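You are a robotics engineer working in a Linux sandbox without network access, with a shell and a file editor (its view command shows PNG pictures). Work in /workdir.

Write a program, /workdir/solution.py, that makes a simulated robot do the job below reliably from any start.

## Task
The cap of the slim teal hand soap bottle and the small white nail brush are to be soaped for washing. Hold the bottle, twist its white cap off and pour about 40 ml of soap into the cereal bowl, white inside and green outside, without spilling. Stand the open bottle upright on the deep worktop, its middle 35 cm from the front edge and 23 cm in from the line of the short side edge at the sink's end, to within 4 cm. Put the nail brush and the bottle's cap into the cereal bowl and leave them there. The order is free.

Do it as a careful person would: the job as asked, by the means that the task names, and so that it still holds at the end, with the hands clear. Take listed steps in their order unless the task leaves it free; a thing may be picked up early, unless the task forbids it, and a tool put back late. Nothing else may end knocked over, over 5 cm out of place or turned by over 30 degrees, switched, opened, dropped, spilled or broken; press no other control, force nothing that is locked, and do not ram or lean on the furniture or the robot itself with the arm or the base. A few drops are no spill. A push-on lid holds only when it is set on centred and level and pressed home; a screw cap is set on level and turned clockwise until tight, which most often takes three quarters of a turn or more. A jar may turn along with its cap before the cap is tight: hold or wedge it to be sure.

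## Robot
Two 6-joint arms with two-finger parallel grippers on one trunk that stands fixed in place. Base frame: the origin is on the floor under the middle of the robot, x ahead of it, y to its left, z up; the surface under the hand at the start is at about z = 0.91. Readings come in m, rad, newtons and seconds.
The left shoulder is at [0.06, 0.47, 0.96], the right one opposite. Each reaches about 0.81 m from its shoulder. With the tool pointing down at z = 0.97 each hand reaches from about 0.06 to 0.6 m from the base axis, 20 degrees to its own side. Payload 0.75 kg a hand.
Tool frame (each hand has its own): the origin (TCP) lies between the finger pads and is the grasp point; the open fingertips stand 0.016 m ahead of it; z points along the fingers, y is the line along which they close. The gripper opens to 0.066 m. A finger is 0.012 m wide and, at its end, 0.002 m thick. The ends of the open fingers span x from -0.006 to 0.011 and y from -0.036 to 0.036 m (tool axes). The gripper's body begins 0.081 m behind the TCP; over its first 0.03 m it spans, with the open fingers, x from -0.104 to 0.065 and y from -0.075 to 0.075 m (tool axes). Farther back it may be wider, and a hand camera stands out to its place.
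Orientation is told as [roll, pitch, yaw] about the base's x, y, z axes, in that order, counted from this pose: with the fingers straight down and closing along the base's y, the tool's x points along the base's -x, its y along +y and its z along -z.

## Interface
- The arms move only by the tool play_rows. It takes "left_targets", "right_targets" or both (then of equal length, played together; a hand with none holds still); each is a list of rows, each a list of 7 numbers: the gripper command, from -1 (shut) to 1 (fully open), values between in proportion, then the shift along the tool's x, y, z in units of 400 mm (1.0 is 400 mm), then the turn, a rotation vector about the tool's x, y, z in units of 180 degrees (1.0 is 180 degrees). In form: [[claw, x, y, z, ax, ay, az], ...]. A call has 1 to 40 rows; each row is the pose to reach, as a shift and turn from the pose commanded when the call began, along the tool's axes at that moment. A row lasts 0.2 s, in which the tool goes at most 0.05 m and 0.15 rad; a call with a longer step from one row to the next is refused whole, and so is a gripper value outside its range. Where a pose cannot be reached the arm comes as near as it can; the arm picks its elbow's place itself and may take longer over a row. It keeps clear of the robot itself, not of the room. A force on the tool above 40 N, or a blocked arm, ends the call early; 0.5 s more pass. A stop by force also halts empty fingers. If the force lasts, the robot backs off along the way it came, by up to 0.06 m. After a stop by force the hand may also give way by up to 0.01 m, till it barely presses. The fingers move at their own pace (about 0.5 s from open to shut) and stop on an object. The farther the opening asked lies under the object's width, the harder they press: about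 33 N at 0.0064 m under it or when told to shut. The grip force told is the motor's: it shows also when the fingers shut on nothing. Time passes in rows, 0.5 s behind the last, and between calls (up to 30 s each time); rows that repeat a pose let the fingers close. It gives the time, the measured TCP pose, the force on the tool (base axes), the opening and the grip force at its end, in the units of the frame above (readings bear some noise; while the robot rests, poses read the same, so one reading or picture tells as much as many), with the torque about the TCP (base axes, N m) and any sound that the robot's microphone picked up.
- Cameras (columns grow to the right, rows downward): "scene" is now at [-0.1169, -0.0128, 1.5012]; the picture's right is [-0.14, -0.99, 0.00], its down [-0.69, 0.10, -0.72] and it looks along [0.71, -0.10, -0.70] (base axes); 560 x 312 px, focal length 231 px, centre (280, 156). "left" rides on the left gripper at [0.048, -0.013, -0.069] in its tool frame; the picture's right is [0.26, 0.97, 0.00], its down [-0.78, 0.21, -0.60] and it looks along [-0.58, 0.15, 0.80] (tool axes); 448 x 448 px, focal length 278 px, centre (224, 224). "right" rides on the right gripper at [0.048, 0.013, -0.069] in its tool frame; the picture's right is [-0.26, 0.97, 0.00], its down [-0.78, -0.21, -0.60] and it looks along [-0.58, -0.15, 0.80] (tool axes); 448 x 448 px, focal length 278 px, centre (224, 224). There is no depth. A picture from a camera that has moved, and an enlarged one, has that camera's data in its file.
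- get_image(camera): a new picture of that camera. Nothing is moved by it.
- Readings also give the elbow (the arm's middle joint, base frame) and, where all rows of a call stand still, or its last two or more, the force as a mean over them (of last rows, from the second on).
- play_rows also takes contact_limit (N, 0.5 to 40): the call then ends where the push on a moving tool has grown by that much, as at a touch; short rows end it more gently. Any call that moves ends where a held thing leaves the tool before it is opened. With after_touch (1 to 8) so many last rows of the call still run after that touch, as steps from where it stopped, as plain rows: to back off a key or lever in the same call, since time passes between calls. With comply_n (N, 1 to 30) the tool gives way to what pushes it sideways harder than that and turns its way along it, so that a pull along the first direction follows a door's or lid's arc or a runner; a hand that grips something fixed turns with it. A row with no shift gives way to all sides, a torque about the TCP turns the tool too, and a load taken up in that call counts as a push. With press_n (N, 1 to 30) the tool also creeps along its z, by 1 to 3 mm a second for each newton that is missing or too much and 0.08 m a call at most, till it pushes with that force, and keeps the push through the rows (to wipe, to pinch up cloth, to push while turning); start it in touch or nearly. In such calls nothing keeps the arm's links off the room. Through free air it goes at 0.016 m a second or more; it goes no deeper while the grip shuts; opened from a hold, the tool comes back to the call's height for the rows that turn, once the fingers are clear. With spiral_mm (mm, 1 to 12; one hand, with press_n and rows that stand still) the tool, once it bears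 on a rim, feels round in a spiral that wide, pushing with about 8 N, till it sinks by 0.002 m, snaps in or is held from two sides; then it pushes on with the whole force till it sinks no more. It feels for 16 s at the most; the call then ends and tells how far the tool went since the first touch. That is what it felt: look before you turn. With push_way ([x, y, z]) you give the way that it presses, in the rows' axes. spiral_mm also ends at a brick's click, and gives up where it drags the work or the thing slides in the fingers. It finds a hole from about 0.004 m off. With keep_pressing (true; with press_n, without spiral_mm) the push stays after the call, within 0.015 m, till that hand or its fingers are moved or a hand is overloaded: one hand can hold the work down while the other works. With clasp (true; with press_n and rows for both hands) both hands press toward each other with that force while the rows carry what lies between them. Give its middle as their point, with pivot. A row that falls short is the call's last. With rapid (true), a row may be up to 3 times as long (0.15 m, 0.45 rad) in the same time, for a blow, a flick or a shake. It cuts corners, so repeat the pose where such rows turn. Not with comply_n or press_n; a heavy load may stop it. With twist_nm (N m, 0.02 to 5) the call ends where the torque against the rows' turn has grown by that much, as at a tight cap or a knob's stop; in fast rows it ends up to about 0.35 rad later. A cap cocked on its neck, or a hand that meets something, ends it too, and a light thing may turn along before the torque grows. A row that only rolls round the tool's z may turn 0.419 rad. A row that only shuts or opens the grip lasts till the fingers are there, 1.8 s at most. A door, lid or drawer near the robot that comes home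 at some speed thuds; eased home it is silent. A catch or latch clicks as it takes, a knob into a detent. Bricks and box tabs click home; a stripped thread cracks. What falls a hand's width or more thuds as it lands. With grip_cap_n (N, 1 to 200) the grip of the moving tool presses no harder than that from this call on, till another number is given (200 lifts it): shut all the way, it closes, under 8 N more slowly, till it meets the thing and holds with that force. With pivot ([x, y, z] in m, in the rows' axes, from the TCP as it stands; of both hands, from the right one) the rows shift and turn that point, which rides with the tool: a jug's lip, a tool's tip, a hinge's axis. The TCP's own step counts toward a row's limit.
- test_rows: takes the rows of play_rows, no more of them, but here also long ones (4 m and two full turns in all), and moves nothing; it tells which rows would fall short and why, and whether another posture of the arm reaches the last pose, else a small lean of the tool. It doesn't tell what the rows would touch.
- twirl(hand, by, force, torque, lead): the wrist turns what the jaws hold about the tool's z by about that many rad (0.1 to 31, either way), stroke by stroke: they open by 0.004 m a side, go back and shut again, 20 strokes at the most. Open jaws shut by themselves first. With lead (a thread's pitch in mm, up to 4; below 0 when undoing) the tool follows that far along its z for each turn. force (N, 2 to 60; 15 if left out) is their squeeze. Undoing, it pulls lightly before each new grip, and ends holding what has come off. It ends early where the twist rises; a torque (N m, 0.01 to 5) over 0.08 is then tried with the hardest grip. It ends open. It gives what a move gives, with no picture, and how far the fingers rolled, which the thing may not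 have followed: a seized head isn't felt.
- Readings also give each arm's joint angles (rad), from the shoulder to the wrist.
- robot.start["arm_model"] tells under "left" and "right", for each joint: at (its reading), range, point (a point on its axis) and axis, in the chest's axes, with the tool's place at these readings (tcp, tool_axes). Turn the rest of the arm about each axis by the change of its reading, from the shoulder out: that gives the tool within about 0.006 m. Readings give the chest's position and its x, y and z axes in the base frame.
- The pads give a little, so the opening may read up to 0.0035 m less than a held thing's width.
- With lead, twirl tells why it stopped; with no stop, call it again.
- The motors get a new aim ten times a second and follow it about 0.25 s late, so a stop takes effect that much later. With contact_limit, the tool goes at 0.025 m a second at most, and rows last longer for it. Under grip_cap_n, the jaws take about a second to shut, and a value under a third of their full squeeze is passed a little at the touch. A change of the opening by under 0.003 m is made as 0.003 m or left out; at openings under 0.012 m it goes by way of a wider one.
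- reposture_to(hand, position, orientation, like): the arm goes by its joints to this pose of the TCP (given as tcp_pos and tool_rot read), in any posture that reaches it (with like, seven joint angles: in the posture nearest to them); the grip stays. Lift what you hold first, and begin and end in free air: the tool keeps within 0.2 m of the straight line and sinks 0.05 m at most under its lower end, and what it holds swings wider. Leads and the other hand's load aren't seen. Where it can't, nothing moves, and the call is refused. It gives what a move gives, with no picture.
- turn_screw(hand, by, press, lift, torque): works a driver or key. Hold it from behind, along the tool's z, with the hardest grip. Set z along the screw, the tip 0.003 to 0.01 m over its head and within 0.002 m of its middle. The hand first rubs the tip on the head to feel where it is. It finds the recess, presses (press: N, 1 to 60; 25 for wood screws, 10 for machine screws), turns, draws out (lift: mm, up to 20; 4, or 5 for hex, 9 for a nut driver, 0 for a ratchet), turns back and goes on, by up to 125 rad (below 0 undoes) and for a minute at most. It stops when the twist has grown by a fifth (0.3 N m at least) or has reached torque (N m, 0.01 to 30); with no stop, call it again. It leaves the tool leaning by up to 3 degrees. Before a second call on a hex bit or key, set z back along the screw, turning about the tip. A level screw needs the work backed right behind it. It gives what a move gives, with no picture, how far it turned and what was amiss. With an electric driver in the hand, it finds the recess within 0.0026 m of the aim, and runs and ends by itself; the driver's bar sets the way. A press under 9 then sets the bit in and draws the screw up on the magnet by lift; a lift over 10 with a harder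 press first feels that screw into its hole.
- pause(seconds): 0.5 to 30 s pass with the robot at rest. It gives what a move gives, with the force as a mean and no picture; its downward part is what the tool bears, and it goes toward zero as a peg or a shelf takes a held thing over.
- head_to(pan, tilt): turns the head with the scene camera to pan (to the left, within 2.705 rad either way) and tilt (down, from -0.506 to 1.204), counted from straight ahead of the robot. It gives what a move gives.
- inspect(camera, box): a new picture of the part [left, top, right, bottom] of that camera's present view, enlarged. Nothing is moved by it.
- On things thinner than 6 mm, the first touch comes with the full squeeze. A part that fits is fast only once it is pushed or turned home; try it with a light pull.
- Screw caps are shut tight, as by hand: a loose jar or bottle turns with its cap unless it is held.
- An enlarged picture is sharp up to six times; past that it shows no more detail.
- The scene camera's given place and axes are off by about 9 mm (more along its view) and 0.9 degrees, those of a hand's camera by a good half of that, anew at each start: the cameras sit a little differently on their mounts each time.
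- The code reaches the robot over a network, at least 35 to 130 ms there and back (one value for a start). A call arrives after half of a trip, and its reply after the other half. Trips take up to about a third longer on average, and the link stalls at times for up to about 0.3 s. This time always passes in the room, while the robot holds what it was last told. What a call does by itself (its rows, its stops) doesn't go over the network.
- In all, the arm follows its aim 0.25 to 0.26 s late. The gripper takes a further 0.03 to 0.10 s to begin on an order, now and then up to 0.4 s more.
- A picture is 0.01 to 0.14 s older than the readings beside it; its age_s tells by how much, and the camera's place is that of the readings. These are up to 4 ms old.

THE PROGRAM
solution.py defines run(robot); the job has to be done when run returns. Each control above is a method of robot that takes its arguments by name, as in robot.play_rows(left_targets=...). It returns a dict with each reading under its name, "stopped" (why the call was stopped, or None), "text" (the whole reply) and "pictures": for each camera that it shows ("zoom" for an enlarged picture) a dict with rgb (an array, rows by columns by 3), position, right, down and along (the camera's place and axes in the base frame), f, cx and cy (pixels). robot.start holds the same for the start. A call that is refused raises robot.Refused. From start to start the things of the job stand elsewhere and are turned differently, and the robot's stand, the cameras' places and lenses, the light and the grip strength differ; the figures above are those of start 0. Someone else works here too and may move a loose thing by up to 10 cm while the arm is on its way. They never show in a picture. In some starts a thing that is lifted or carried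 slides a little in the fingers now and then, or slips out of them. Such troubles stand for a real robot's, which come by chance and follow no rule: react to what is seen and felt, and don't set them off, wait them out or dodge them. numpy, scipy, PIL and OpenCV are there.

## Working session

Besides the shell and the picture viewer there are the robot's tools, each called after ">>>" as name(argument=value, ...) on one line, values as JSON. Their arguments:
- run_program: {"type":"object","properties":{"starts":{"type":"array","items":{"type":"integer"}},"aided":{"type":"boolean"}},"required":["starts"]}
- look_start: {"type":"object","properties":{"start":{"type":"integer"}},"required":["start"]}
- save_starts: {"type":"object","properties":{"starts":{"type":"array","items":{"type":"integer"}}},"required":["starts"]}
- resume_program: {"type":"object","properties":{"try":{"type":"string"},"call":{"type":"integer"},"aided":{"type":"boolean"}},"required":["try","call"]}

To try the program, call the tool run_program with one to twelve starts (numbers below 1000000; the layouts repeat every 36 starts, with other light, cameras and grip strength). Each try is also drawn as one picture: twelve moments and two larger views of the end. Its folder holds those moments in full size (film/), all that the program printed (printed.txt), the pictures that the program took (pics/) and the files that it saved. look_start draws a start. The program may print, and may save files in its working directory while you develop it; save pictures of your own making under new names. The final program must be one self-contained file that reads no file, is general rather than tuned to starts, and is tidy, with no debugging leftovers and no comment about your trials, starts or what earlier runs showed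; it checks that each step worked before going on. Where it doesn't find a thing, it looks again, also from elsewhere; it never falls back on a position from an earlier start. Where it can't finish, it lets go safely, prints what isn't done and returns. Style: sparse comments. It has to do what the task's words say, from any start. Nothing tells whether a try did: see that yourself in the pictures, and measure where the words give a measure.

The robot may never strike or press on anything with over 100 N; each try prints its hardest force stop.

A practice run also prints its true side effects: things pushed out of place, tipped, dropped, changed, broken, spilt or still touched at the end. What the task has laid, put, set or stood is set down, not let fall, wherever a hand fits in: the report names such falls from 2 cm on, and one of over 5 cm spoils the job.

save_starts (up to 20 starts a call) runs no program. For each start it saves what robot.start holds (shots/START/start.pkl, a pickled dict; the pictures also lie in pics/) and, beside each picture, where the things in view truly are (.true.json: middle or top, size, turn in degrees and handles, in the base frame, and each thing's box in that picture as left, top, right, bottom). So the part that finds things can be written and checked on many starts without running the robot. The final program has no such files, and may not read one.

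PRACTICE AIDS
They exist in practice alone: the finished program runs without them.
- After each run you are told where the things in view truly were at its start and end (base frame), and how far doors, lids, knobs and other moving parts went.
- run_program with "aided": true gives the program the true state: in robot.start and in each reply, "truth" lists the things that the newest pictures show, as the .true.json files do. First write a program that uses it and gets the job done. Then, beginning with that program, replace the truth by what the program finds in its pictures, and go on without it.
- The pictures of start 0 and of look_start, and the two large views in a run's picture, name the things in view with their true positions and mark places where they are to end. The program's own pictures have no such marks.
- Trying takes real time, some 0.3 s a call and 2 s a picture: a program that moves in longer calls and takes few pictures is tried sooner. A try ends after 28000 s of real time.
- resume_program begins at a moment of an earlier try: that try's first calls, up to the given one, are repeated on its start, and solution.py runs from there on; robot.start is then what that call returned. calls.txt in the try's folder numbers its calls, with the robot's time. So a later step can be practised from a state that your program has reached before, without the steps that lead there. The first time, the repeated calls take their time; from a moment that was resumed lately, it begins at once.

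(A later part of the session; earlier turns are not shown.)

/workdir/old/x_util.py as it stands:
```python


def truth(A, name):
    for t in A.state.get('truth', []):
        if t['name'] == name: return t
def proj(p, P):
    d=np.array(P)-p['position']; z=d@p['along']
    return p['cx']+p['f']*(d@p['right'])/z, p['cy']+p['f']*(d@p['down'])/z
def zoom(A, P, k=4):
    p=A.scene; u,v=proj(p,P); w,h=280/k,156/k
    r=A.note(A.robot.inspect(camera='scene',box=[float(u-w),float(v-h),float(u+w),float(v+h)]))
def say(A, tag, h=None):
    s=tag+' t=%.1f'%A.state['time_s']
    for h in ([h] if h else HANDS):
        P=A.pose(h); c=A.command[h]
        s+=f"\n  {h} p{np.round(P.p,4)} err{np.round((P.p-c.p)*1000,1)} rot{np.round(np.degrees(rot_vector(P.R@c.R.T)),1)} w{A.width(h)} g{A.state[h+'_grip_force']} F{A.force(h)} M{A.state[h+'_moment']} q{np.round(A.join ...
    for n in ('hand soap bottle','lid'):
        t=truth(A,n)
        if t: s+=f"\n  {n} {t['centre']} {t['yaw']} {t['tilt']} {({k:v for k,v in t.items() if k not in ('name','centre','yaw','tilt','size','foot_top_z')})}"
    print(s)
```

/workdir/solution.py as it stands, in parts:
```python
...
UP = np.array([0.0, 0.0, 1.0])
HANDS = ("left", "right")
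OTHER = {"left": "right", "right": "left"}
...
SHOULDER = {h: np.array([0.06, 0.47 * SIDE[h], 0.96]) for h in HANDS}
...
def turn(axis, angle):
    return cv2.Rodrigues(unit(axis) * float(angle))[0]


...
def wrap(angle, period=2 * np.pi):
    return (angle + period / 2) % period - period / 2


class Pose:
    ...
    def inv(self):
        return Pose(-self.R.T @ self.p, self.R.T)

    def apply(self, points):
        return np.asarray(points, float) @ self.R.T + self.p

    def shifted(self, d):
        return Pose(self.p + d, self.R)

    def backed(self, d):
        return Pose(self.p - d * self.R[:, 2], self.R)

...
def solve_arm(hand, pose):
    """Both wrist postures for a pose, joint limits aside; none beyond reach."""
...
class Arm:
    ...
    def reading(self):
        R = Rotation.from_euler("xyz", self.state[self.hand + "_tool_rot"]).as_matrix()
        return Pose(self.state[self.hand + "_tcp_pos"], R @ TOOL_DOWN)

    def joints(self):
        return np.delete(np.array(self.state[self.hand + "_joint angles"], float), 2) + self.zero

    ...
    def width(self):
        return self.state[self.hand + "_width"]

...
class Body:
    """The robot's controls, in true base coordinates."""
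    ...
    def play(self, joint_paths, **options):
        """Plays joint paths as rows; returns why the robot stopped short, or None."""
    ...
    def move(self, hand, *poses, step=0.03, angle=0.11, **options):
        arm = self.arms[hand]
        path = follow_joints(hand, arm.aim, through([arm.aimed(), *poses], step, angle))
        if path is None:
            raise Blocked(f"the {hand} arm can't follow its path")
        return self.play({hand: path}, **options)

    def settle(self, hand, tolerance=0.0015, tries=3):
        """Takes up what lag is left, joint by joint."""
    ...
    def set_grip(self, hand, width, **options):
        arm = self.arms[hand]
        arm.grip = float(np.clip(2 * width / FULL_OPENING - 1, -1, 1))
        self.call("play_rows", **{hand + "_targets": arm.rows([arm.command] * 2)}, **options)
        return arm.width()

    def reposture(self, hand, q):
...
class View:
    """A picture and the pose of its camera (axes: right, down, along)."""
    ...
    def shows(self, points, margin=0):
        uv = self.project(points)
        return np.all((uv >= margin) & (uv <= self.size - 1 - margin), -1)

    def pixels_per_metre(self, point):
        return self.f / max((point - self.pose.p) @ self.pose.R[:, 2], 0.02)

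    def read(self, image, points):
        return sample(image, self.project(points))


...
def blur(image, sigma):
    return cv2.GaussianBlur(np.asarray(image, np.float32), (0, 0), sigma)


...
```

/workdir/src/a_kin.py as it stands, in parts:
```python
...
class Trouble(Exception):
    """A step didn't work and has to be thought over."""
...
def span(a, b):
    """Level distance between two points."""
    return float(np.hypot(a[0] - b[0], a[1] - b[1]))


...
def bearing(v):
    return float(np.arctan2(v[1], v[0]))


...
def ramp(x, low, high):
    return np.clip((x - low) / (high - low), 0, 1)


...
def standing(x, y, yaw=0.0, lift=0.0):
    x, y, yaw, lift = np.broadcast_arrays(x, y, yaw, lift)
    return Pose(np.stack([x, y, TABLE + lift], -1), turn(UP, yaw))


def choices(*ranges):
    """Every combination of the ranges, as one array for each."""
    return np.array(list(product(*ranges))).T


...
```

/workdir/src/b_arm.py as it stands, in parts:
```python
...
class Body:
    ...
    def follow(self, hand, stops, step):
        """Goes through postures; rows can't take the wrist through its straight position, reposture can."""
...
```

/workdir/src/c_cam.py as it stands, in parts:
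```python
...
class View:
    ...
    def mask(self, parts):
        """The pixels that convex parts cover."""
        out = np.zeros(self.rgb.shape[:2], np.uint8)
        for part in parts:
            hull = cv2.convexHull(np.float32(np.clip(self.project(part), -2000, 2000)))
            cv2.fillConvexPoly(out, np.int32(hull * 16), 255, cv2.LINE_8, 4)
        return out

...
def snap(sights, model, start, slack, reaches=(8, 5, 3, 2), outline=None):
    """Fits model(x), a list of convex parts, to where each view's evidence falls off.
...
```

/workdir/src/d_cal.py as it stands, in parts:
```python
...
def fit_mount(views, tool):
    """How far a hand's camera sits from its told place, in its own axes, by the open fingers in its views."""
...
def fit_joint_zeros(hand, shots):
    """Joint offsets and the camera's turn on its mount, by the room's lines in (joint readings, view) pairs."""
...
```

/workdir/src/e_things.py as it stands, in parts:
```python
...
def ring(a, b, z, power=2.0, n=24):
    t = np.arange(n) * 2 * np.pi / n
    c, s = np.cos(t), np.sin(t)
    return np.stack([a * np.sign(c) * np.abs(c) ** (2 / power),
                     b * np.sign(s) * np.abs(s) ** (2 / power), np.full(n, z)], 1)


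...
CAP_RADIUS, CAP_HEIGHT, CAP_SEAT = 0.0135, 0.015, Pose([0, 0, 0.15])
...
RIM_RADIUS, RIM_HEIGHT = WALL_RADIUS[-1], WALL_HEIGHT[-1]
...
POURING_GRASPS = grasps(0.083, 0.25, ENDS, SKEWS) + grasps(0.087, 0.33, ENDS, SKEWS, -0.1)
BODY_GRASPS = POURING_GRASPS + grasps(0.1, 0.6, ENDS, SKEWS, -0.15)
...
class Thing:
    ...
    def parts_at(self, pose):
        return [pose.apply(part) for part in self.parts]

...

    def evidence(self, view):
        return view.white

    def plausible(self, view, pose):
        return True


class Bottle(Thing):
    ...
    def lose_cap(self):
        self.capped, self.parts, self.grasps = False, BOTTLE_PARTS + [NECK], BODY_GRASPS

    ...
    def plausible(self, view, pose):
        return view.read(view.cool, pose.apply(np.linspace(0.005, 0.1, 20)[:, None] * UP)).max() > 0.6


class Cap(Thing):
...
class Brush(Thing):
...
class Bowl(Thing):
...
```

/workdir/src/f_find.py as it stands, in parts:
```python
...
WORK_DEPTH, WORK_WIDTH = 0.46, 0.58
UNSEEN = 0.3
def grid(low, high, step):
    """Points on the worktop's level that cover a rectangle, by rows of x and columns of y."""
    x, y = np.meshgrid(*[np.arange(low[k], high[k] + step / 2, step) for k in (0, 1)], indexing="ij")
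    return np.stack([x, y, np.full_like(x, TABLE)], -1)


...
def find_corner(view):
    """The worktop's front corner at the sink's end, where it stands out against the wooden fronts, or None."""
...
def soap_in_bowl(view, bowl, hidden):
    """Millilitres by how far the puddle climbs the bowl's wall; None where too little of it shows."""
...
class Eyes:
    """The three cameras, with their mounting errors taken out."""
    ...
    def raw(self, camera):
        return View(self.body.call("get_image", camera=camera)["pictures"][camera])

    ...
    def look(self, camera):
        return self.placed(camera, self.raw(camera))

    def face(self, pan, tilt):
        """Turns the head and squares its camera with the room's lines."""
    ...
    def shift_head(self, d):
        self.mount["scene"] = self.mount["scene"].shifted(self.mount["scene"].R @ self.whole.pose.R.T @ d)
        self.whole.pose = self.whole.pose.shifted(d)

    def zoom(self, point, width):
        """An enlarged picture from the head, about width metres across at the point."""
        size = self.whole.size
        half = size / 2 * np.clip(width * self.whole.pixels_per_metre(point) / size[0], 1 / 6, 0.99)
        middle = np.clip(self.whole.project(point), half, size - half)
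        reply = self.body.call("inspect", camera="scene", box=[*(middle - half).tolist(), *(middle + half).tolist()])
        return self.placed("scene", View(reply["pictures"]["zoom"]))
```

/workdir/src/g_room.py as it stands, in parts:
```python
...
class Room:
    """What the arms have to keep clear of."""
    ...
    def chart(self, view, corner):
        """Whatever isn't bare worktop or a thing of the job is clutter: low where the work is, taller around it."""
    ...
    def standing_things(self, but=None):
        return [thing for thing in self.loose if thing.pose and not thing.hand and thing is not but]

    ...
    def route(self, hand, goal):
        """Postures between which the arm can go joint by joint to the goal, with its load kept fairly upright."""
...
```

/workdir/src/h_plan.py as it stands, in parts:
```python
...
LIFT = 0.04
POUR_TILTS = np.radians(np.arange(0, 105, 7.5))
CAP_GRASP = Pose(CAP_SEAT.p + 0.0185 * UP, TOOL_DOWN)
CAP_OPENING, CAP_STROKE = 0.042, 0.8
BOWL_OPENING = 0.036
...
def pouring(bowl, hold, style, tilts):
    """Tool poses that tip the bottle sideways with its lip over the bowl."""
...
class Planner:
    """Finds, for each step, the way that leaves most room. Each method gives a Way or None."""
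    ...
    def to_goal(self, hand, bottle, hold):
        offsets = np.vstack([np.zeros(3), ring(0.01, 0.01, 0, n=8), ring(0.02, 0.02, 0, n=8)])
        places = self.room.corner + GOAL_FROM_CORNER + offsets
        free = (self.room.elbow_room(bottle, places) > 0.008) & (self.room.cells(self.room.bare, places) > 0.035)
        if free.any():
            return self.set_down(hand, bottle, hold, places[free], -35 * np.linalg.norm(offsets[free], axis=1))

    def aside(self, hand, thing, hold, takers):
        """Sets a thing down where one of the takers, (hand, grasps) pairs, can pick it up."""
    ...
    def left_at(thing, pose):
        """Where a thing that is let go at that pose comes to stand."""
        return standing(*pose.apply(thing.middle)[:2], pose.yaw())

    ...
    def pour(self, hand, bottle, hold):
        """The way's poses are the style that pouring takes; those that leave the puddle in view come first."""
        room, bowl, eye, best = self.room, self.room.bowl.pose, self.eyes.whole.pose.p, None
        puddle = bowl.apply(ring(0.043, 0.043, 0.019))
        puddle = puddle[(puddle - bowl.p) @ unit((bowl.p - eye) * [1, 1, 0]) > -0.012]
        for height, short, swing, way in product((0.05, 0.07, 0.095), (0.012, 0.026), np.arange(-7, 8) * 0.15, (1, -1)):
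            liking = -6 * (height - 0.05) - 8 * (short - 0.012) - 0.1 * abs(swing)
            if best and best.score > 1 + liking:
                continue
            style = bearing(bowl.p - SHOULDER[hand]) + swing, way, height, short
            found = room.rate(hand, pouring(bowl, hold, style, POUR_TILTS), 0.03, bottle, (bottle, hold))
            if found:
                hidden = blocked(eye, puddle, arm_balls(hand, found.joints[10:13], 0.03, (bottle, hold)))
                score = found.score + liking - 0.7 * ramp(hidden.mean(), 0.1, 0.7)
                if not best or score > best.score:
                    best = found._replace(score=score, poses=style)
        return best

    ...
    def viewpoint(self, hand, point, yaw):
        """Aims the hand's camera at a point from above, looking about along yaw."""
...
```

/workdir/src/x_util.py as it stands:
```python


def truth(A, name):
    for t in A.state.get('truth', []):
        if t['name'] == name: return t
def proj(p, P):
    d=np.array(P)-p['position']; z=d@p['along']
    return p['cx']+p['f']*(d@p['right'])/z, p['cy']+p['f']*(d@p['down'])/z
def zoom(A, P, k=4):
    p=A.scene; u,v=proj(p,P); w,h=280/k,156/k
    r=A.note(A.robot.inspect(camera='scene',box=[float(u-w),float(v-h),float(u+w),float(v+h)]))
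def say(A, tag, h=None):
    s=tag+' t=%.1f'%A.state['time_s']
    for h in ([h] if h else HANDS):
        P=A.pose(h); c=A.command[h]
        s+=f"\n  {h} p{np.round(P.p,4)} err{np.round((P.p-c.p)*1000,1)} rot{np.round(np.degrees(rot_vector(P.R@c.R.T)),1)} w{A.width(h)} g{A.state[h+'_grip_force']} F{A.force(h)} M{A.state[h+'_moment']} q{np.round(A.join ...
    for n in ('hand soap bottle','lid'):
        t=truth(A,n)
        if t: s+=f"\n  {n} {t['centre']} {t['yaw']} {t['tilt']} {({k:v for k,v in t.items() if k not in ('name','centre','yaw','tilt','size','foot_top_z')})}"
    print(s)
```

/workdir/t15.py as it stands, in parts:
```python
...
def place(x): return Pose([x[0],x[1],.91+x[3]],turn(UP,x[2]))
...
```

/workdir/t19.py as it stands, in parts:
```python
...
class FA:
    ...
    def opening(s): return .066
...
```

```bash
cd /workdir && sed -i 's/liking = -6 \* (height - 0.05)/liking = -10 * (height - 0.07)/; s/product((0.05, 0.07, 0.095), (0.012, 0.026)/product((0.055, 0.07, 0.095), (0.012, 0.026)/' src/h_plan.py && cat >> src/f_find.py <<'EOF'


def fit_cap(view, seat):
    """Where the top of the cap is, near the cap's pose as expected, and the share of its edge that shows."""
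    disc = seat.apply(ring(CAP_RADIUS - 0.0004, CAP_RADIUS - 0.0004, CAP_HEIGHT))
    top = disc.mean(0)
    scale = view.pixels_per_metre(top)
    evidence = ramp(view.light + 2 * np.minimum(view.blue, 0.2) + 2 * np.minimum(view.red, 0), -0.5, 0.9)
    smooth = blur(evidence, 0.001 * scale)
    steps = np.arange(-0.03, 0.031, 0.002)
    shifts = np.column_stack([*choices(steps, steps), np.zeros(len(steps) ** 2)]) @ view.pose.R.T
    inner, outer = [view.read(smooth, top + size * (disc - top) + shifts[:, None]) for size in (0.65, 1.35)]
    score = np.mean(np.minimum(inner - outer, 0.3), 1) - inner.std(1) - 2 * np.linalg.norm(shifts, axis=1)
    shift, share = snap([(view, evidence)], lambda x: [disc + x], shifts[np.argmax(score)], [0.012] * 3,
                        [max(r * scale, 2.0) for r in (0.004, 0.002, 0.001, 0.001)])
    return shift, share
EOF
cat > src/i_job.py <<'EOF'


# ---------------------------------------------------------------- the job

SIGHTS = np.array([PARK, [0.15, -0.35, 1.85, 0.9, 0.9, -0.6], [0.3, -0.45, 1.95, 0.0, 0.45, 1.2],
                   [0.2, -0.3, 2.2, -0.9, -0.6, 0.8], [0.0, -0.5, 2.3, 0.0, -0.5, -0.5]])
HEAD_POSES = ((0.0, 0.75), (-0.3, 0.85), (0.25, 0.65))
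LEAST_WIDTH = 0.016


class Job:
    def __init__(self, robot):
        self.body = Body(robot)
        self.arms, self.eyes = self.body.arms, Eyes(self.body)
        self.bowl, self.bottle, self.cap, self.brush = Bowl(), Bottle(), Cap(), Brush()
        self.room = Room(self.arms, self.bowl, [self.bottle, self.cap, self.brush])
        self.plan = Planner(self.room, self.eyes)
        self.ready, self.poured, self.flow_tilt = False, 0.0, np.radians(56)

    # ------------------------------------------------------------ getting about

    def go(self, hand, q):
        if np.abs(q - self.arms[hand].aim).max() > 1e-3 or not self.arms[hand].in_step:
            self.body.follow(hand, self.room.route(hand, q), 0.05 if self.bottle.hand == hand else 0.08)

    def park(self, *hands):
        for hand in hands:
            if self.bottle.hand != hand:
                self.go(hand, PARK)

    def leave(self, hand):
        """Backs out of a tight place."""
        arm = self.arms[hand]
        poses, arm.way_out = arm.way_out, []
        if poses:
            self.body.move(hand, *poses, step=0.015)

    # ------------------------------------------------------------ looking

    def masked(self, view, thing):
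        """The evidence for a thing, with the other things of the job blanked out."""
        others = [t for t in self.room.standing_things(thing) + [self.bowl] if t is not thing and t.pose
                  and view.shows(t.pose.apply(t.middle), -view.size[0] / 3)]
        covered = cv2.dilate(view.mask([part for t in others for part in t.parts_at(t.pose)]), np.ones((3, 3)))
        return np.where(covered > 0, UNSEEN, thing.evidence(view))

    def spot(self, view, thing, near, reach):
        """The thing's pose in this view, within reach of a place, or None."""
        score, pose = search(view, self.masked(view, thing), thing, near, reach, 0.004, thing.yaws)
        pose, share = fit_standing(view, thing.evidence(view), thing, pose)
        return pose if score * share > 0.3 and thing.plausible(view, pose) else None

    def spot_from_head(self, thing, near, reach=0.04):
        return self.spot(self.eyes.zoom(near + thing.middle, 0.42), thing, near, reach)

    def scan(self, view, thing):
        """Tries the likeliest places of the work area that this view shows."""
        evidence, corner = self.masked(view, thing), self.room.corner
        tiles = grid(corner + 0.06, corner + [WORK_DEPTH - 0.05, WORK_WIDTH, 0], 0.125).reshape(-1, 3)
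        found = [search(view, evidence, thing, tile, 0.064, 0.008, thing.yaws) for tile in tiles]
        found = sorted((f for f in found if f[0] > 0.2 and thing.plausible(view, f[1])), key=lambda f: -f[0])
        for _, rough in found[:4]:
            pose = self.spot(view, thing, rough.p, 0.04) if view.close else self.spot_from_head(thing, rough.p)
            if pose:
                return pose

    def scan_from_head(self, thing):
        return self.scan(self.eyes.zoom(self.room.corner + [0.25, 0.3, 0.03], 0.95), thing)

    def look_from_hand(self, hand, point, yaw=None):
        way = self.plan.viewpoint(hand, point, bearing(point - SHOULDER[hand]) if yaw is None else yaw)
        if way:
            self.park(OTHER[hand])
            self.go(hand, way.joints[0])
            return self.eyes.look(hand)

    def sightings(self, thing):
        """Where it was; all over the worktop; with the arms out of the way; from the hands."""
        if thing.pose:
            yield self.spot_from_head(thing, thing.pose.p)
        yield self.scan_from_head(thing)
        if self.ready:
            self.park(*HANDS)
            yield self.scan_from_head(thing)
            for hand, y in product(HANDS, (0.15, 0.4)):
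                view = not self.room.load(hand) and self.look_from_hand(hand, self.room.corner + [0.22, y, 0.03])
                yield view and self.scan(view, thing)

    def find(self, thing):
        pose = next((pose for pose in self.sightings(thing) if pose), None)
        if not pose:
            raise Trouble(f"the {thing.name} can't be seen")
        thing.seen_at(pose)

    def glance(self, *things):
        """Follows things that may have been moved; one that doesn't show is taken to be hidden."""
        for thing in things:
            pose = (thing.pose and self.spot_from_head(thing, thing.pose.p)) or self.scan_from_head(thing)
            if pose:
                thing.seen_at(pose)

    def confirm(self, thing, hand):
        """Sees the thing from the hand, or else from the head, close to where it should be."""
        pose = self.spot(self.eyes.look(hand), thing, thing.pose.p, 0.02) or self.spot_from_head(thing, thing.pose.p, 0.02)
        if not pose or span(pose.p, thing.pose.p) > 0.022:
            raise Trouble(f"the {thing.name} isn't where it was")
        thing.seen_at(pose)

    def follow_rim(self, view):
        """Refits the bowl, of which much may be hidden; tells whether it still stands there."""
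        pose, share = fit_standing(view, self.bowl.evidence(view), self.bowl, self.bowl.pose)
        if share > 0.3:
            self.bowl.pose = pose
        return share > 0.3

    # ------------------------------------------------------------ getting ready

    def survey(self):
        for hand in HANDS:
            self.body.reposture(hand, PARK)
        for pan, tilt in HEAD_POSES:
            corner = find_corner(self.eyes.face(pan, tilt))
            if corner is not None:
                break
        else:
            raise Trouble("the worktop's corner can't be seen")
        self.room.corner = corner
        self.glance(self.bowl, self.bottle, self.brush)
        self.room.chart(self.eyes.whole, corner)

    def calibrate(self, hand):
        """Finds the joints' offsets and the camera's place from pictures of the room."""
        arm, shots = self.arms[hand], []
        for q in SIGHTS:
            self.go(hand, q)
            shots.append((arm.joints() - arm.zero, self.eyes.raw(hand)))
            if len(shots) == 1:
                tool = arm.reading()
        zero, turned = fit_joint_zeros(hand, shots)
        arm.aim, arm.zero = arm.aim + zero - arm.zero, zero
        self.eyes.mount[hand] = Pose(fit_mount([view for _, view in shots], tool), turned)

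    def align_head(self):
        """Shifts the head's camera so that it sees the bowl where the hands see it."""
        shifts = []
        for hand in HANDS:
            view = self.bowl.pose and self.look_from_hand(hand, self.bowl.pose.p + RIM_HEIGHT * UP)
            pose = view and self.spot(view, self.bowl, self.bowl.pose.p, 0.025)
            if pose and span(pose.p, self.bowl.pose.p) < 0.025:
                shifts.append(pose.p - self.bowl.pose.p)
        shift = np.sum(shifts, 0) / (len(shifts) + 0.4) * np.ones(3)
        self.eyes.shift_head(shift)
        for thing in (self.bowl, self.bottle, self.brush):
            thing.pose = thing.pose and thing.pose.shifted(shift)
        self.room.chart(self.eyes.whole, self.room.corner + shift)

    def prepare(self):
        self.survey()
        for hand in HANDS:
            self.calibrate(hand)
            self.park(hand)
        self.align_head()
        self.ready = True

    # ------------------------------------------------------------ picking and placing

    def pick(self, thing, hand, options):
        body, arm = self.body, self.arms[hand]
        self.park(OTHER[hand])
        picks = self.plan.picks(thing, thing.pose, hand, options)
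        if picks and thing is self.bottle:
            view = self.look_from_hand(hand, thing.pose.apply(thing.middle), bearing(picks[0][0].poses.R[0, :, 2]))
            thing.seen_at(view and self.spot(view, thing, thing.pose.p, 0.04) or thing.pose)
            picks = self.plan.picks(thing, thing.pose, hand, options)
        if not picks:
            raise Trouble(f"the {hand} hand has no way to take the {thing.name}")
        way, grasp = picks[0]
        body.set_grip(hand, thing.opening)
        self.go(hand, way.joints[0])
        arm.way_out = [way.poses[0]]
        body.settle(hand, 0.003)
        for back in (0.04, 0.0):
            self.confirm(thing, hand)
            tool = thing.pose * grasp.tool
            body.move(hand, tool.backed(back + 0.03), tool.backed(back))
            body.settle(hand)
        if not LEAST_WIDTH < body.set_grip(hand, 0.0) < 0.036:
            raise Trouble(f"the fingers didn't shut well on the {thing.name}")
        thing.hand, thing.hold, arm.way_out = hand, grasp.hold, [tool.shifted(LIFT * UP)]
        self.leave(hand)
        self.check_hold(thing)

    def check_hold(self, thing):
        if self.arms[thing.hand].width() < LEAST_WIDTH:
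            raise Trouble(f"the {thing.name} has slipped out")

    def put_down(self, thing, way):
        body, hand = self.body, thing.hand
        tool = way.poses[-1].shifted(-LIFT * UP)
        self.park(OTHER[hand])
        self.go(hand, way.joints[-1])
        body.settle(hand)
        self.check_hold(thing)
        self.arms[hand].way_out = [way.poses[-1]]
        body.move(hand, tool.shifted(0.012 * UP))
        body.move(hand, tool.shifted(-0.005 * UP), step=0.004)
        thing.pose, thing.hand = self.plan.left_at(thing, tool * thing.hold), None
        self.arms[hand].way_out = [tool.shifted(0.003 * UP), way.poses[0]]
        body.set_grip(hand, thing.opening)
        self.leave(hand)

    def takers(self, thing, finish, options, hands=HANDS):
        """For each hand, the grasps with which it can finish, as {(hand, kind): score}."""
        ways = {(hand, kind): finish(hand, thing, grasp.hold)
                for hand in hands for kind, grasp in {g.kind: g for g in options}.items()}
        return {key: way.score for key, way in ways.items() if way}

    def set_aside(self, thing, finish, options):
        """Puts a held thing down where the hand that can best finish with it can take it."""
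        scores = self.takers(thing, finish, options)
        for slack in (0.25, 2.0):
            takers = [(hand, [g for g in options if scores.get((hand, g.kind), -9) > max(scores.values(), default=0) - slack])
                      for hand in HANDS]
            way = self.plan.aside(thing.hand, thing, thing.hold, takers if scores else [(thing.hand, thing.grasps)])
            if way:
                return self.put_down(thing, way)
        raise Trouble(f"there is no place to put the {thing.name} down")

    def fetch(self, thing, finish, options):
        """Gets the thing into a hand that can finish with it, by way of the worktop if need be; gives that way."""
        for relays in range(3):
            if not thing.hand:
                self.find(thing)
            scores = self.takers(thing, finish, options)
            if not scores:
                raise Trouble(f"no hand has a way to finish with the {thing.name}")
            enough = min(max(scores.values()) - 0.3, 0.1) - relays
            if not thing.hand:
                self.pick(thing, *self.choose_pick(thing, {key for key in scores if scores[key] > enough}, scores))
            way = any(thing.hold is g.hold for g in options) or thing is self.cap
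            way = way and finish(thing.hand, thing, thing.hold)
            if way and way.score > enough:
                return way
            self.set_aside(thing, finish, options)
        raise Trouble(f"the {thing.name} can't be brought where it has to go")

    def choose_pick(self, thing, finishing, scores):
        """A free hand and its grasps: such as can finish, or else any that lift the thing."""
        picks = [pick for hand in HANDS if not self.room.load(hand)
                 for pick in self.plan.picks(thing, thing.pose, hand, thing.grasps)]
        if not picks:
            raise Trouble(f"no hand has a way to take the {thing.name}")

        def worth(pick):
            way, key = pick[0], (pick[0].hand, pick[1].kind)
            return min(way.score, 0.6) * 2 + (1 + 0.5 * scores[key] if key in finishing else 0) + 0.1 * way.score

        way, grasp = max(picks, key=worth)
        direct = (way.hand, grasp.kind) in finishing
        return way.hand, [g for g in thing.grasps if not direct or (way.hand, g.kind) in finishing]

    # ------------------------------------------------------------ the cap

    def reach_cap(self, hand, seat):
        """Brings the open fingers down round the cap, by sight; gives the tool's pose there."""
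        body = self.body
        self.arms[hand].way_out = [seat.backed(0.06)]
        for back in (0.03, 0.0):
            body.settle(hand)
            shift, share = fit_cap(self.eyes.look(hand), seat * CAP_GRASP.inv() * CAP_SEAT)
            if share < 0.4:
                raise Trouble("the cap can't be seen on the bottle")
            seat = seat.shifted(shift)
            body.move(hand, seat.backed(back + 0.025), seat.backed(back), step=0.008)
        body.settle(hand)
        return seat

    def uncap(self):
        body, bottle = self.body, self.bottle
        self.find(self.bowl)
        self.fetch(bottle, self.plan.pour, POURING_GRASPS)
        holder, hand = bottle.hand, OTHER[bottle.hand]
        way = self.plan.uncap(holder, bottle, bottle.hold)
        if not way:
            raise Trouble("there is no room to unscrew the cap")
        self.park(hand)
        self.go(holder, way.joints[0])
        body.settle(holder)
        self.check_hold(bottle)
        body.set_grip(hand, 0.054)
        self.go(hand, way.poses.joints[0])
        seat = self.reach_cap(hand, way.poses.poses)

        def rolled(angle, back=0.0):
            return (seat * Pose(np.zeros(3), turn(UP, angle))).backed(back)

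        def apart():
            return (self.arms[holder].pose().p - self.arms[hand].pose().p) @ seat.R[:, 2]

        for stroke in range(9):
            rise = min(0.001 * stroke, 0.003)
            if not 0.021 < body.set_grip(hand, 0.0) < 0.03:
                raise Trouble("the fingers didn't shut well on the cap")
            body.move(hand, rolled(-CAP_STROKE, rise + 0.001), angle=0.12)
            self.arms[hand].way_out = [rolled(-CAP_STROKE, 0.06)]
            if stroke:
                before = apart()
                body.move(hand, rolled(-CAP_STROKE, rise + 0.022), step=0.006)
                if apart() - before > 0.012:
                    break
                body.move(hand, rolled(-CAP_STROKE, rise))
            body.set_grip(hand, CAP_OPENING)
            body.move(hand, rolled(CAP_STROKE, rise), angle=0.14)
            body.settle(hand, 0.002, 1)
            self.arms[hand].way_out = [rolled(CAP_STROKE, 0.06)]
        else:
            raise Trouble("the cap doesn't come off")
        if self.arms[hand].width() < LEAST_WIDTH:
            raise Trouble("the fingers slid off the cap")
        bottle.lose_cap()
        self.cap.hand, self.cap.hold = hand, CAP_GRASP.inv() * CAP_SEAT
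        self.leave(hand)

    # ------------------------------------------------------------ the soap

    def gauge(self):
        """The millilitres in the bowl, or None where the arms hide the puddle."""
        view = self.eyes.zoom(self.bowl.pose.p + 0.04 * UP, 0.3)
        if not self.follow_rim(view):
            raise Trouble("the bowl isn't where it was")
        bottle = self.arms[self.bottle.hand].pose() * self.bottle.hold if self.bottle.hand else self.bottle.pose
        hidden = cv2.dilate(view.mask(self.bottle.parts_at(bottle)), np.ones((25, 25))) > 0
        return soap_in_bowl(view, self.bowl.pose, hidden)

    def pour(self):
        body, bottle = self.body, self.bottle
        if self.cap.hand:
            self.park(self.cap.hand)
        self.find(self.bowl)
        way = self.fetch(bottle, self.plan.pour, POURING_GRASPS)
        hand, arm, bowl = bottle.hand, self.arms[bottle.hand], self.bowl.pose
        self.park(OTHER[hand])
        self.go(hand, way.joints[0])
        body.settle(hand, 0.003)
        self.check_hold(bottle)
        tilt = 0.0

        def tip(to, step):
            nonlocal tilt
            tilts = np.linspace(tilt, to, int(abs(to - tilt) / step) + 2)[1:]
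            back = pouring(bowl, bottle.hold, way.poses, np.linspace(to, 0, 8))
            arm.way_out, tilt = [back[k] for k in range(1, 8)], to
            body.play(hand, solve_arm(hand, pouring(bowl, bottle.hold, way.poses, tilts), arm.aim[4]))

        tip(np.radians(45), 0.08)
        body.settle(hand, 0.003)
        tip(self.flow_tilt, 0.04)
        before, then = self.poured, body.state["time_s"]
        for _ in range(150):
            body.call("pause", seconds=0.7)
            ml = self.gauge()
            if ml is None or span(self.bowl.pose.p, bowl.p) > 0.02:
                raise Trouble("the puddle can't be watched")
            flow = max(ml - before, 0) / (body.state["time_s"] - then)
            self.poured, before, then = ml, ml, body.state["time_s"]
            missing = DOSE_ML - ml - 1.0 * flow
            if missing < 1.0 or tilt > POUR_TILTS[-1]:
                break
            if flow < missing / 12:
                self.flow_tilt = tilt - np.radians(1)
                tip(tilt + np.radians(1.5 if ml < 1 else np.clip(missing / 25, 0.3, 1.0)), 0.04)
        tip(tilt - np.radians(25), 0.12)
        body.call("pause", seconds=2.0)
        tip(0.0, 0.08)
        arm.way_out = []
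        body.call("pause", seconds=2.0)
        self.poured = self.gauge() or self.poured

    # ------------------------------------------------------------ putting things in their places

    def goal(self):
        return self.room.corner + GOAL_FROM_CORNER

    def goal_crowded(self):
        """Whether the bottle at its place would hem in a thing that has yet to be taken."""
        return any(span(thing.pose.p, self.goal()) < 0.15 for thing in self.room.standing_things(self.bottle))

    def stand_bottle(self):
        bottle = self.bottle
        self.glance(self.bowl, *self.room.standing_things(bottle))
        way = bottle.hand and not self.goal_crowded() and self.plan.to_goal(bottle.hand, bottle, bottle.hold)
        if bottle.hand and not (way and way.score > 0.1):
            return self.set_aside(bottle, self.plan.to_goal, BODY_GRASPS)
        self.put_down(bottle, way or self.fetch(bottle, self.plan.to_goal, BODY_GRASPS))
        self.park(*HANDS)
        self.find(bottle)

    def sink(self, thing):
        """Lays a thing in the bowl."""
        body = self.body
        self.glance(self.bowl, *self.room.standing_things(thing))
        way = self.fetch(thing, self.plan.into_bowl, thing.grasps)
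        hand, planned = thing.hand, self.bowl.pose.p
        self.park(OTHER[hand])
        self.go(hand, way.joints[0])
        body.settle(hand)
        self.check_hold(thing)
        if not self.follow_rim(self.eyes.look(hand)) and not self.follow_rim(self.eyes.zoom(planned + 0.04 * UP, 0.3)):
            raise Trouble("the bowl isn't where it was")
        poses = way.poses.shifted(self.bowl.pose.p - planned)
        self.arms[hand].way_out = [poses[0]]
        body.move(hand, poses[0], poses[-1].shifted(0.012 * UP))
        body.settle(hand, 0.002, 2)
        body.move(hand, poses[-1], step=0.005)
        self.check_hold(thing)
        thing.sunk_at, thing.hand, thing.pose = poses[-1] * thing.hold, None, None
        body.set_grip(hand, BOWL_OPENING)
        self.leave(hand)
        self.eyes.look(hand)

    # ------------------------------------------------------------ the order of things

    def bottle_placed(self):
        bottle = self.bottle
        return not bottle.capped and not bottle.hand and bottle.pose and span(bottle.pose.p, self.goal()) < 0.032

    def undone(self):
        """What is left to do, most pressing first, as (words, step) pairs."""
        bottle, cap, brush = self.bottle, self.cap, self.brush
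        steps = [("looking round", not self.ready, self.prepare),
                 ("unscrewing the cap", bottle.capped, self.uncap),
                 ("pouring the soap", self.poured < DOSE_ML - 5, self.pour)]
        left = [(words, step) for words, due, step in steps if due]
        last = [("standing the bottle in its place", bottle, self.stand_bottle),
                ("putting the cap in the bowl", cap, lambda: self.sink(cap)),
                ("putting the nail brush in the bowl", brush, lambda: self.sink(brush))]
        last = [entry for entry in last if not (self.bottle_placed() if entry[1] is bottle else entry[1].sunk_at)]
        last.sort(key=lambda entry: (not entry[1].hand, entry[1] is bottle and self.ready and self.goal_crowded()))
        return left, [(words, step) for words, _, step in last]

    def recover(self):
        """Lets go of what isn't properly held and backs both hands out."""
        for hand in sorted(HANDS, key=lambda h: self.bottle.hand == h):
            arm, load = self.arms[hand], self.room.load(hand)
            if load and arm.width() < LEAST_WIDTH:
                load[0].hand, load[0].pose = None, self.plan.left_at(load[0], arm.pose() * load[1])
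            if not self.room.load(hand) and arm.opening() < BOWL_OPENING:
                self.body.set_grip(hand, 0.054)
            if not arm.in_step:
                self.body.reposture(hand, arm.joints())
            self.leave(hand)

    def run(self):
        failures = Counter()
        for _ in range(40):
            first, last = self.undone()
            steps = [step for step in first[:1] or last if failures[step[0]] < 5]
            if not steps:
                break
            words, step = min(steps, key=lambda step: failures[step[0]] // 2)
            try:
                self.recover()
                step()
            except Trouble as trouble:
                failures[words] += 1
                print(f"Trouble in {words}: {trouble}")
        self.recover()
        self.park(*HANDS)
        for words, _ in sum(self.undone(), []):
            print("Not done:", words)


def run(robot):
    Job(robot).run()
EOF
python3 - <<'EOF'
s=open('/workdir/src/e_things.py').read()
s=s.replace('''    def evidence(self, view):
        return view.white
''','''    def seen_at(self, pose):
        """Takes a new pose, keeping to the old yaw as far as the shape's symmetry allows."""
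        old = self.pose.yaw() if self.pose else 0.0
        self.pose = standing(*pose.p[:2], old + (wrap(pose.yaw() - old, np.pi) if len(self.yaws) > 1 else 0.0))

    def evidence(self, view):
        return view.white
''',1)
open('/workdir/src/e_things.py','w').write(s)
EOF
cat > src/x_dev.py <<'EOF'


# ======== development logging ========
import pickle, time, traceback
np.set_printoptions(suppress=True, linewidth=200, precision=3)
NAMES = {'bottle': 'hand soap bottle', 'cap': 'lid', 'nail brush': 'nail brush', 'bowl': 'cereal bowl'}
DEV = dict(n=0, truth={}, job=None, log=[], when={})
def say(*a):
    j = DEV['job']; print('[%3d %5.1f]' % (DEV['n'], j.body.state['time_s']), *a)
def tr(name): return DEV['truth'].get(NAMES[name])
def err(thing, pose):
    t = tr(thing.name)
    if not t or not pose: return ''
    return 'err %s yaw %.0f' % (np.round((pose.p - t['centre'])[:2] * 1000), np.degrees(wrap(pose.yaw() - np.radians(t['yaw']), np.pi)) if len(thing.yaws) > 1 else 0)
_call = Body.call
def call(self, control, **kw):
    DEV['n'] += 1
    r = _call(self, control, **kw)
    j = DEV['job']
    if r.get('stopped') or 'out of reach' in r.get('text', '') or 'sound' in r or 'heard' in r.get('text',''):
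        say('!!', control, r.get('stopped'), [l for l in r['text'].split('\n') if not l.startswith(('left_', 'right_', 'chest', 'head', 'time'))])
    if control in ('get_image', 'inspect'):
        for t in r.get('truth', []):
            if t['name'] in NAMES.values():
                th = next(x for x in (j.bottle, j.cap, j.brush, j.bowl) if NAMES[x.name] == t['name'])
                old = DEV['truth'].get(t['name']); DEV['truth'][t['name']] = t
                hand = th.hand or (th is j.cap and j.bottle.capped and j.bottle.hand)
                if th.hand:
                    P = j.arms[th.hand].pose(); mid = {'bottle': .081, 'cap': .0075, 'nail brush': .019}[th.name]
                    d = (np.array(t['centre']) - (P * th.hold).apply(mid * UP)) @ P.R * 1000
                    tilt = np.degrees(np.arccos((P * th.hold).R[2, 2]))
                    last = DEV['when'].get(th.name)
                    if last is None or np.abs(last - d).max() > 2.5:
                        say('   held', th.name, 'off (tool axes)', np.round(d), 'tilt true/own', t['tilt'], round(tilt), 'w', j.arms[th.hand].width()); DEV['when'][th.name] = d
                elif old and not hand and th.name not in DEV['when'] and (np.abs(np.array(old['centre']) - t['centre']).max() > 0.003 or abs(old['tilt'] - t['tilt']) > 3):
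                    say('   MOVED', th.name, old['centre'], '->', t['centre'], 'yaw', old['yaw'], t['yaw'], 'tilt', t['tilt'])
                elif not hand and th.name in DEV['when']:
                    del DEV['when'][th.name]; say('   left', th.name, t['centre'], 'yaw', t['yaw'], 'tilt', t['tilt'], 'meant', (th.pose or th.sunk_at).p)
    return r
Body.call = call
def wrapped(cls, name, fmt=None):
    f = getattr(cls, name)
    def g(self, *a, **k):
        if not fmt: say('>', name, *[getattr(x, 'name', x if isinstance(x, str) else '%.2f' % x.score if isinstance(x, Way) else '') for x in a])
        r = f(self, *a, **k)
        if fmt: fmt(self, r, *a)
        return r
    setattr(cls, name, g)
for n in ('prepare', 'pick', 'put_down', 'set_aside', 'uncap', 'pour', 'stand_bottle', 'sink'): wrapped(Job, n)
_search, _fit, _fitcap = search, fit_standing, fit_cap
def search(*a):
    r = _search(*a); DEV['score'] = r[0]; return r
def fit_standing(*a):
    r = _fit(*a); DEV['share'], DEV['fit'] = r[1], r[0]; return r
def keep(kind, view, **k):
    DEV['log'].append(dict(kind=kind, n=DEV['n'], rgb=view.rgb.astype(np.uint8), f=view.f, centre=view.centre, pose=(view.pose.p, view.pose.R), close=view.close,
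                           tint=view.tint, truth=dict(DEV['truth']), **k))
_grade = View.grade
def grade(self, tint):
    self.tint = tint; return _grade(self, tint)
View.grade = grade
def fit_cap(view, seat):
    r = _fitcap(view, seat); t = tr('cap')
    say('   cap shift', np.round(r[0] @ seat.R * 1000, 1), 'share %.2f' % r[1], 'err', t and np.round((seat.apply(.0075 * UP) + r[0] - t['centre']) @ seat.R * 1000))
    keep('cap', view, seat=(seat.p, seat.R), shift=r[0]); return r
def _spot(self, r, view, thing, near, reach):
    say('   spot', thing.name, 'hand' if view.close else 'head', 'OK' if r else 'no', 'score %.2f share %.2f' % (DEV['score'], DEV['share']), 'shift', np.round((DEV['fit'].p - near)[:2] * 1000), err(thing, DEV['fit']))
    keep('spot', view, thing=thing.name, near=near, reach=reach, fit=(DEV['fit'].p, DEV['fit'].R), ok=bool(r), capped=self.bottle.capped)
wrapped(Job, 'spot', _spot)
def _rim(self, r, view):
    if view.close or not r: say('   rim', 'hand' if view.close else 'head', r, 'share %.2f' % DEV['share'], err(self.bowl, DEV['fit']))
    keep('rim', view, fit=(DEV['fit'].p, DEV['fit'].R))
wrapped(Job, 'follow_rim', _rim)
def _gauge(self, r):
    b = self.bottle
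    say('   gauge', r and round(r, 1), 'tilt', b.hand and round(np.degrees(np.arccos((self.arms[b.hand].pose() * b.hold).R[2, 2])), 1), 'rim %.2f' % DEV['share'])
wrapped(Job, 'gauge', _gauge)
wrapped(Job, 'calibrate', lambda self, r, h: say('   zero', h, np.round(np.degrees(self.arms[h].zero), 1), 'mount', np.round(self.eyes.mount[h].p * 1000, 1)))
wrapped(Job, 'align_head', lambda self, r: say('   head shift', np.round(self.eyes.mount['scene'].p * 1000, 1), 'corner', self.room.corner, err(self.bowl, self.bowl.pose)))
wrapped(Body, 'set_grip', lambda self, r, h, w: w == 0 and say('   shut', h, r))
def run(robot):
    job = DEV['job'] = Job(robot)
    try:
        job.run()
        job.eyes.zoom(job.bowl.pose.p + 0.04 * UP, 0.3); job.eyes.look('scene')
        say('END poured', job.poured, 'goal', job.goal(), {k: (t['centre'], t['tilt']) for k, t in DEV['truth'].items()})
    except Exception:
        traceback.print_exc(file=__import__('sys').stdout)
    pickle.dump(DEV['log'], open('log.pkl', 'wb'))
EOF
cat > build.sh <<'EOF'
#!/bin/bash
cd /workdir; cat src/[a-i]_*.py > solution.py; [ "$1" = final ] || cat src/x_dev.py >> solution.py; python3 -m py_compile solution.py && wc -l solution.py
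EOF
chmod +x build.sh; mv src/x_util.py old/; ./build.sh
```

```text
1771 solution.py
```

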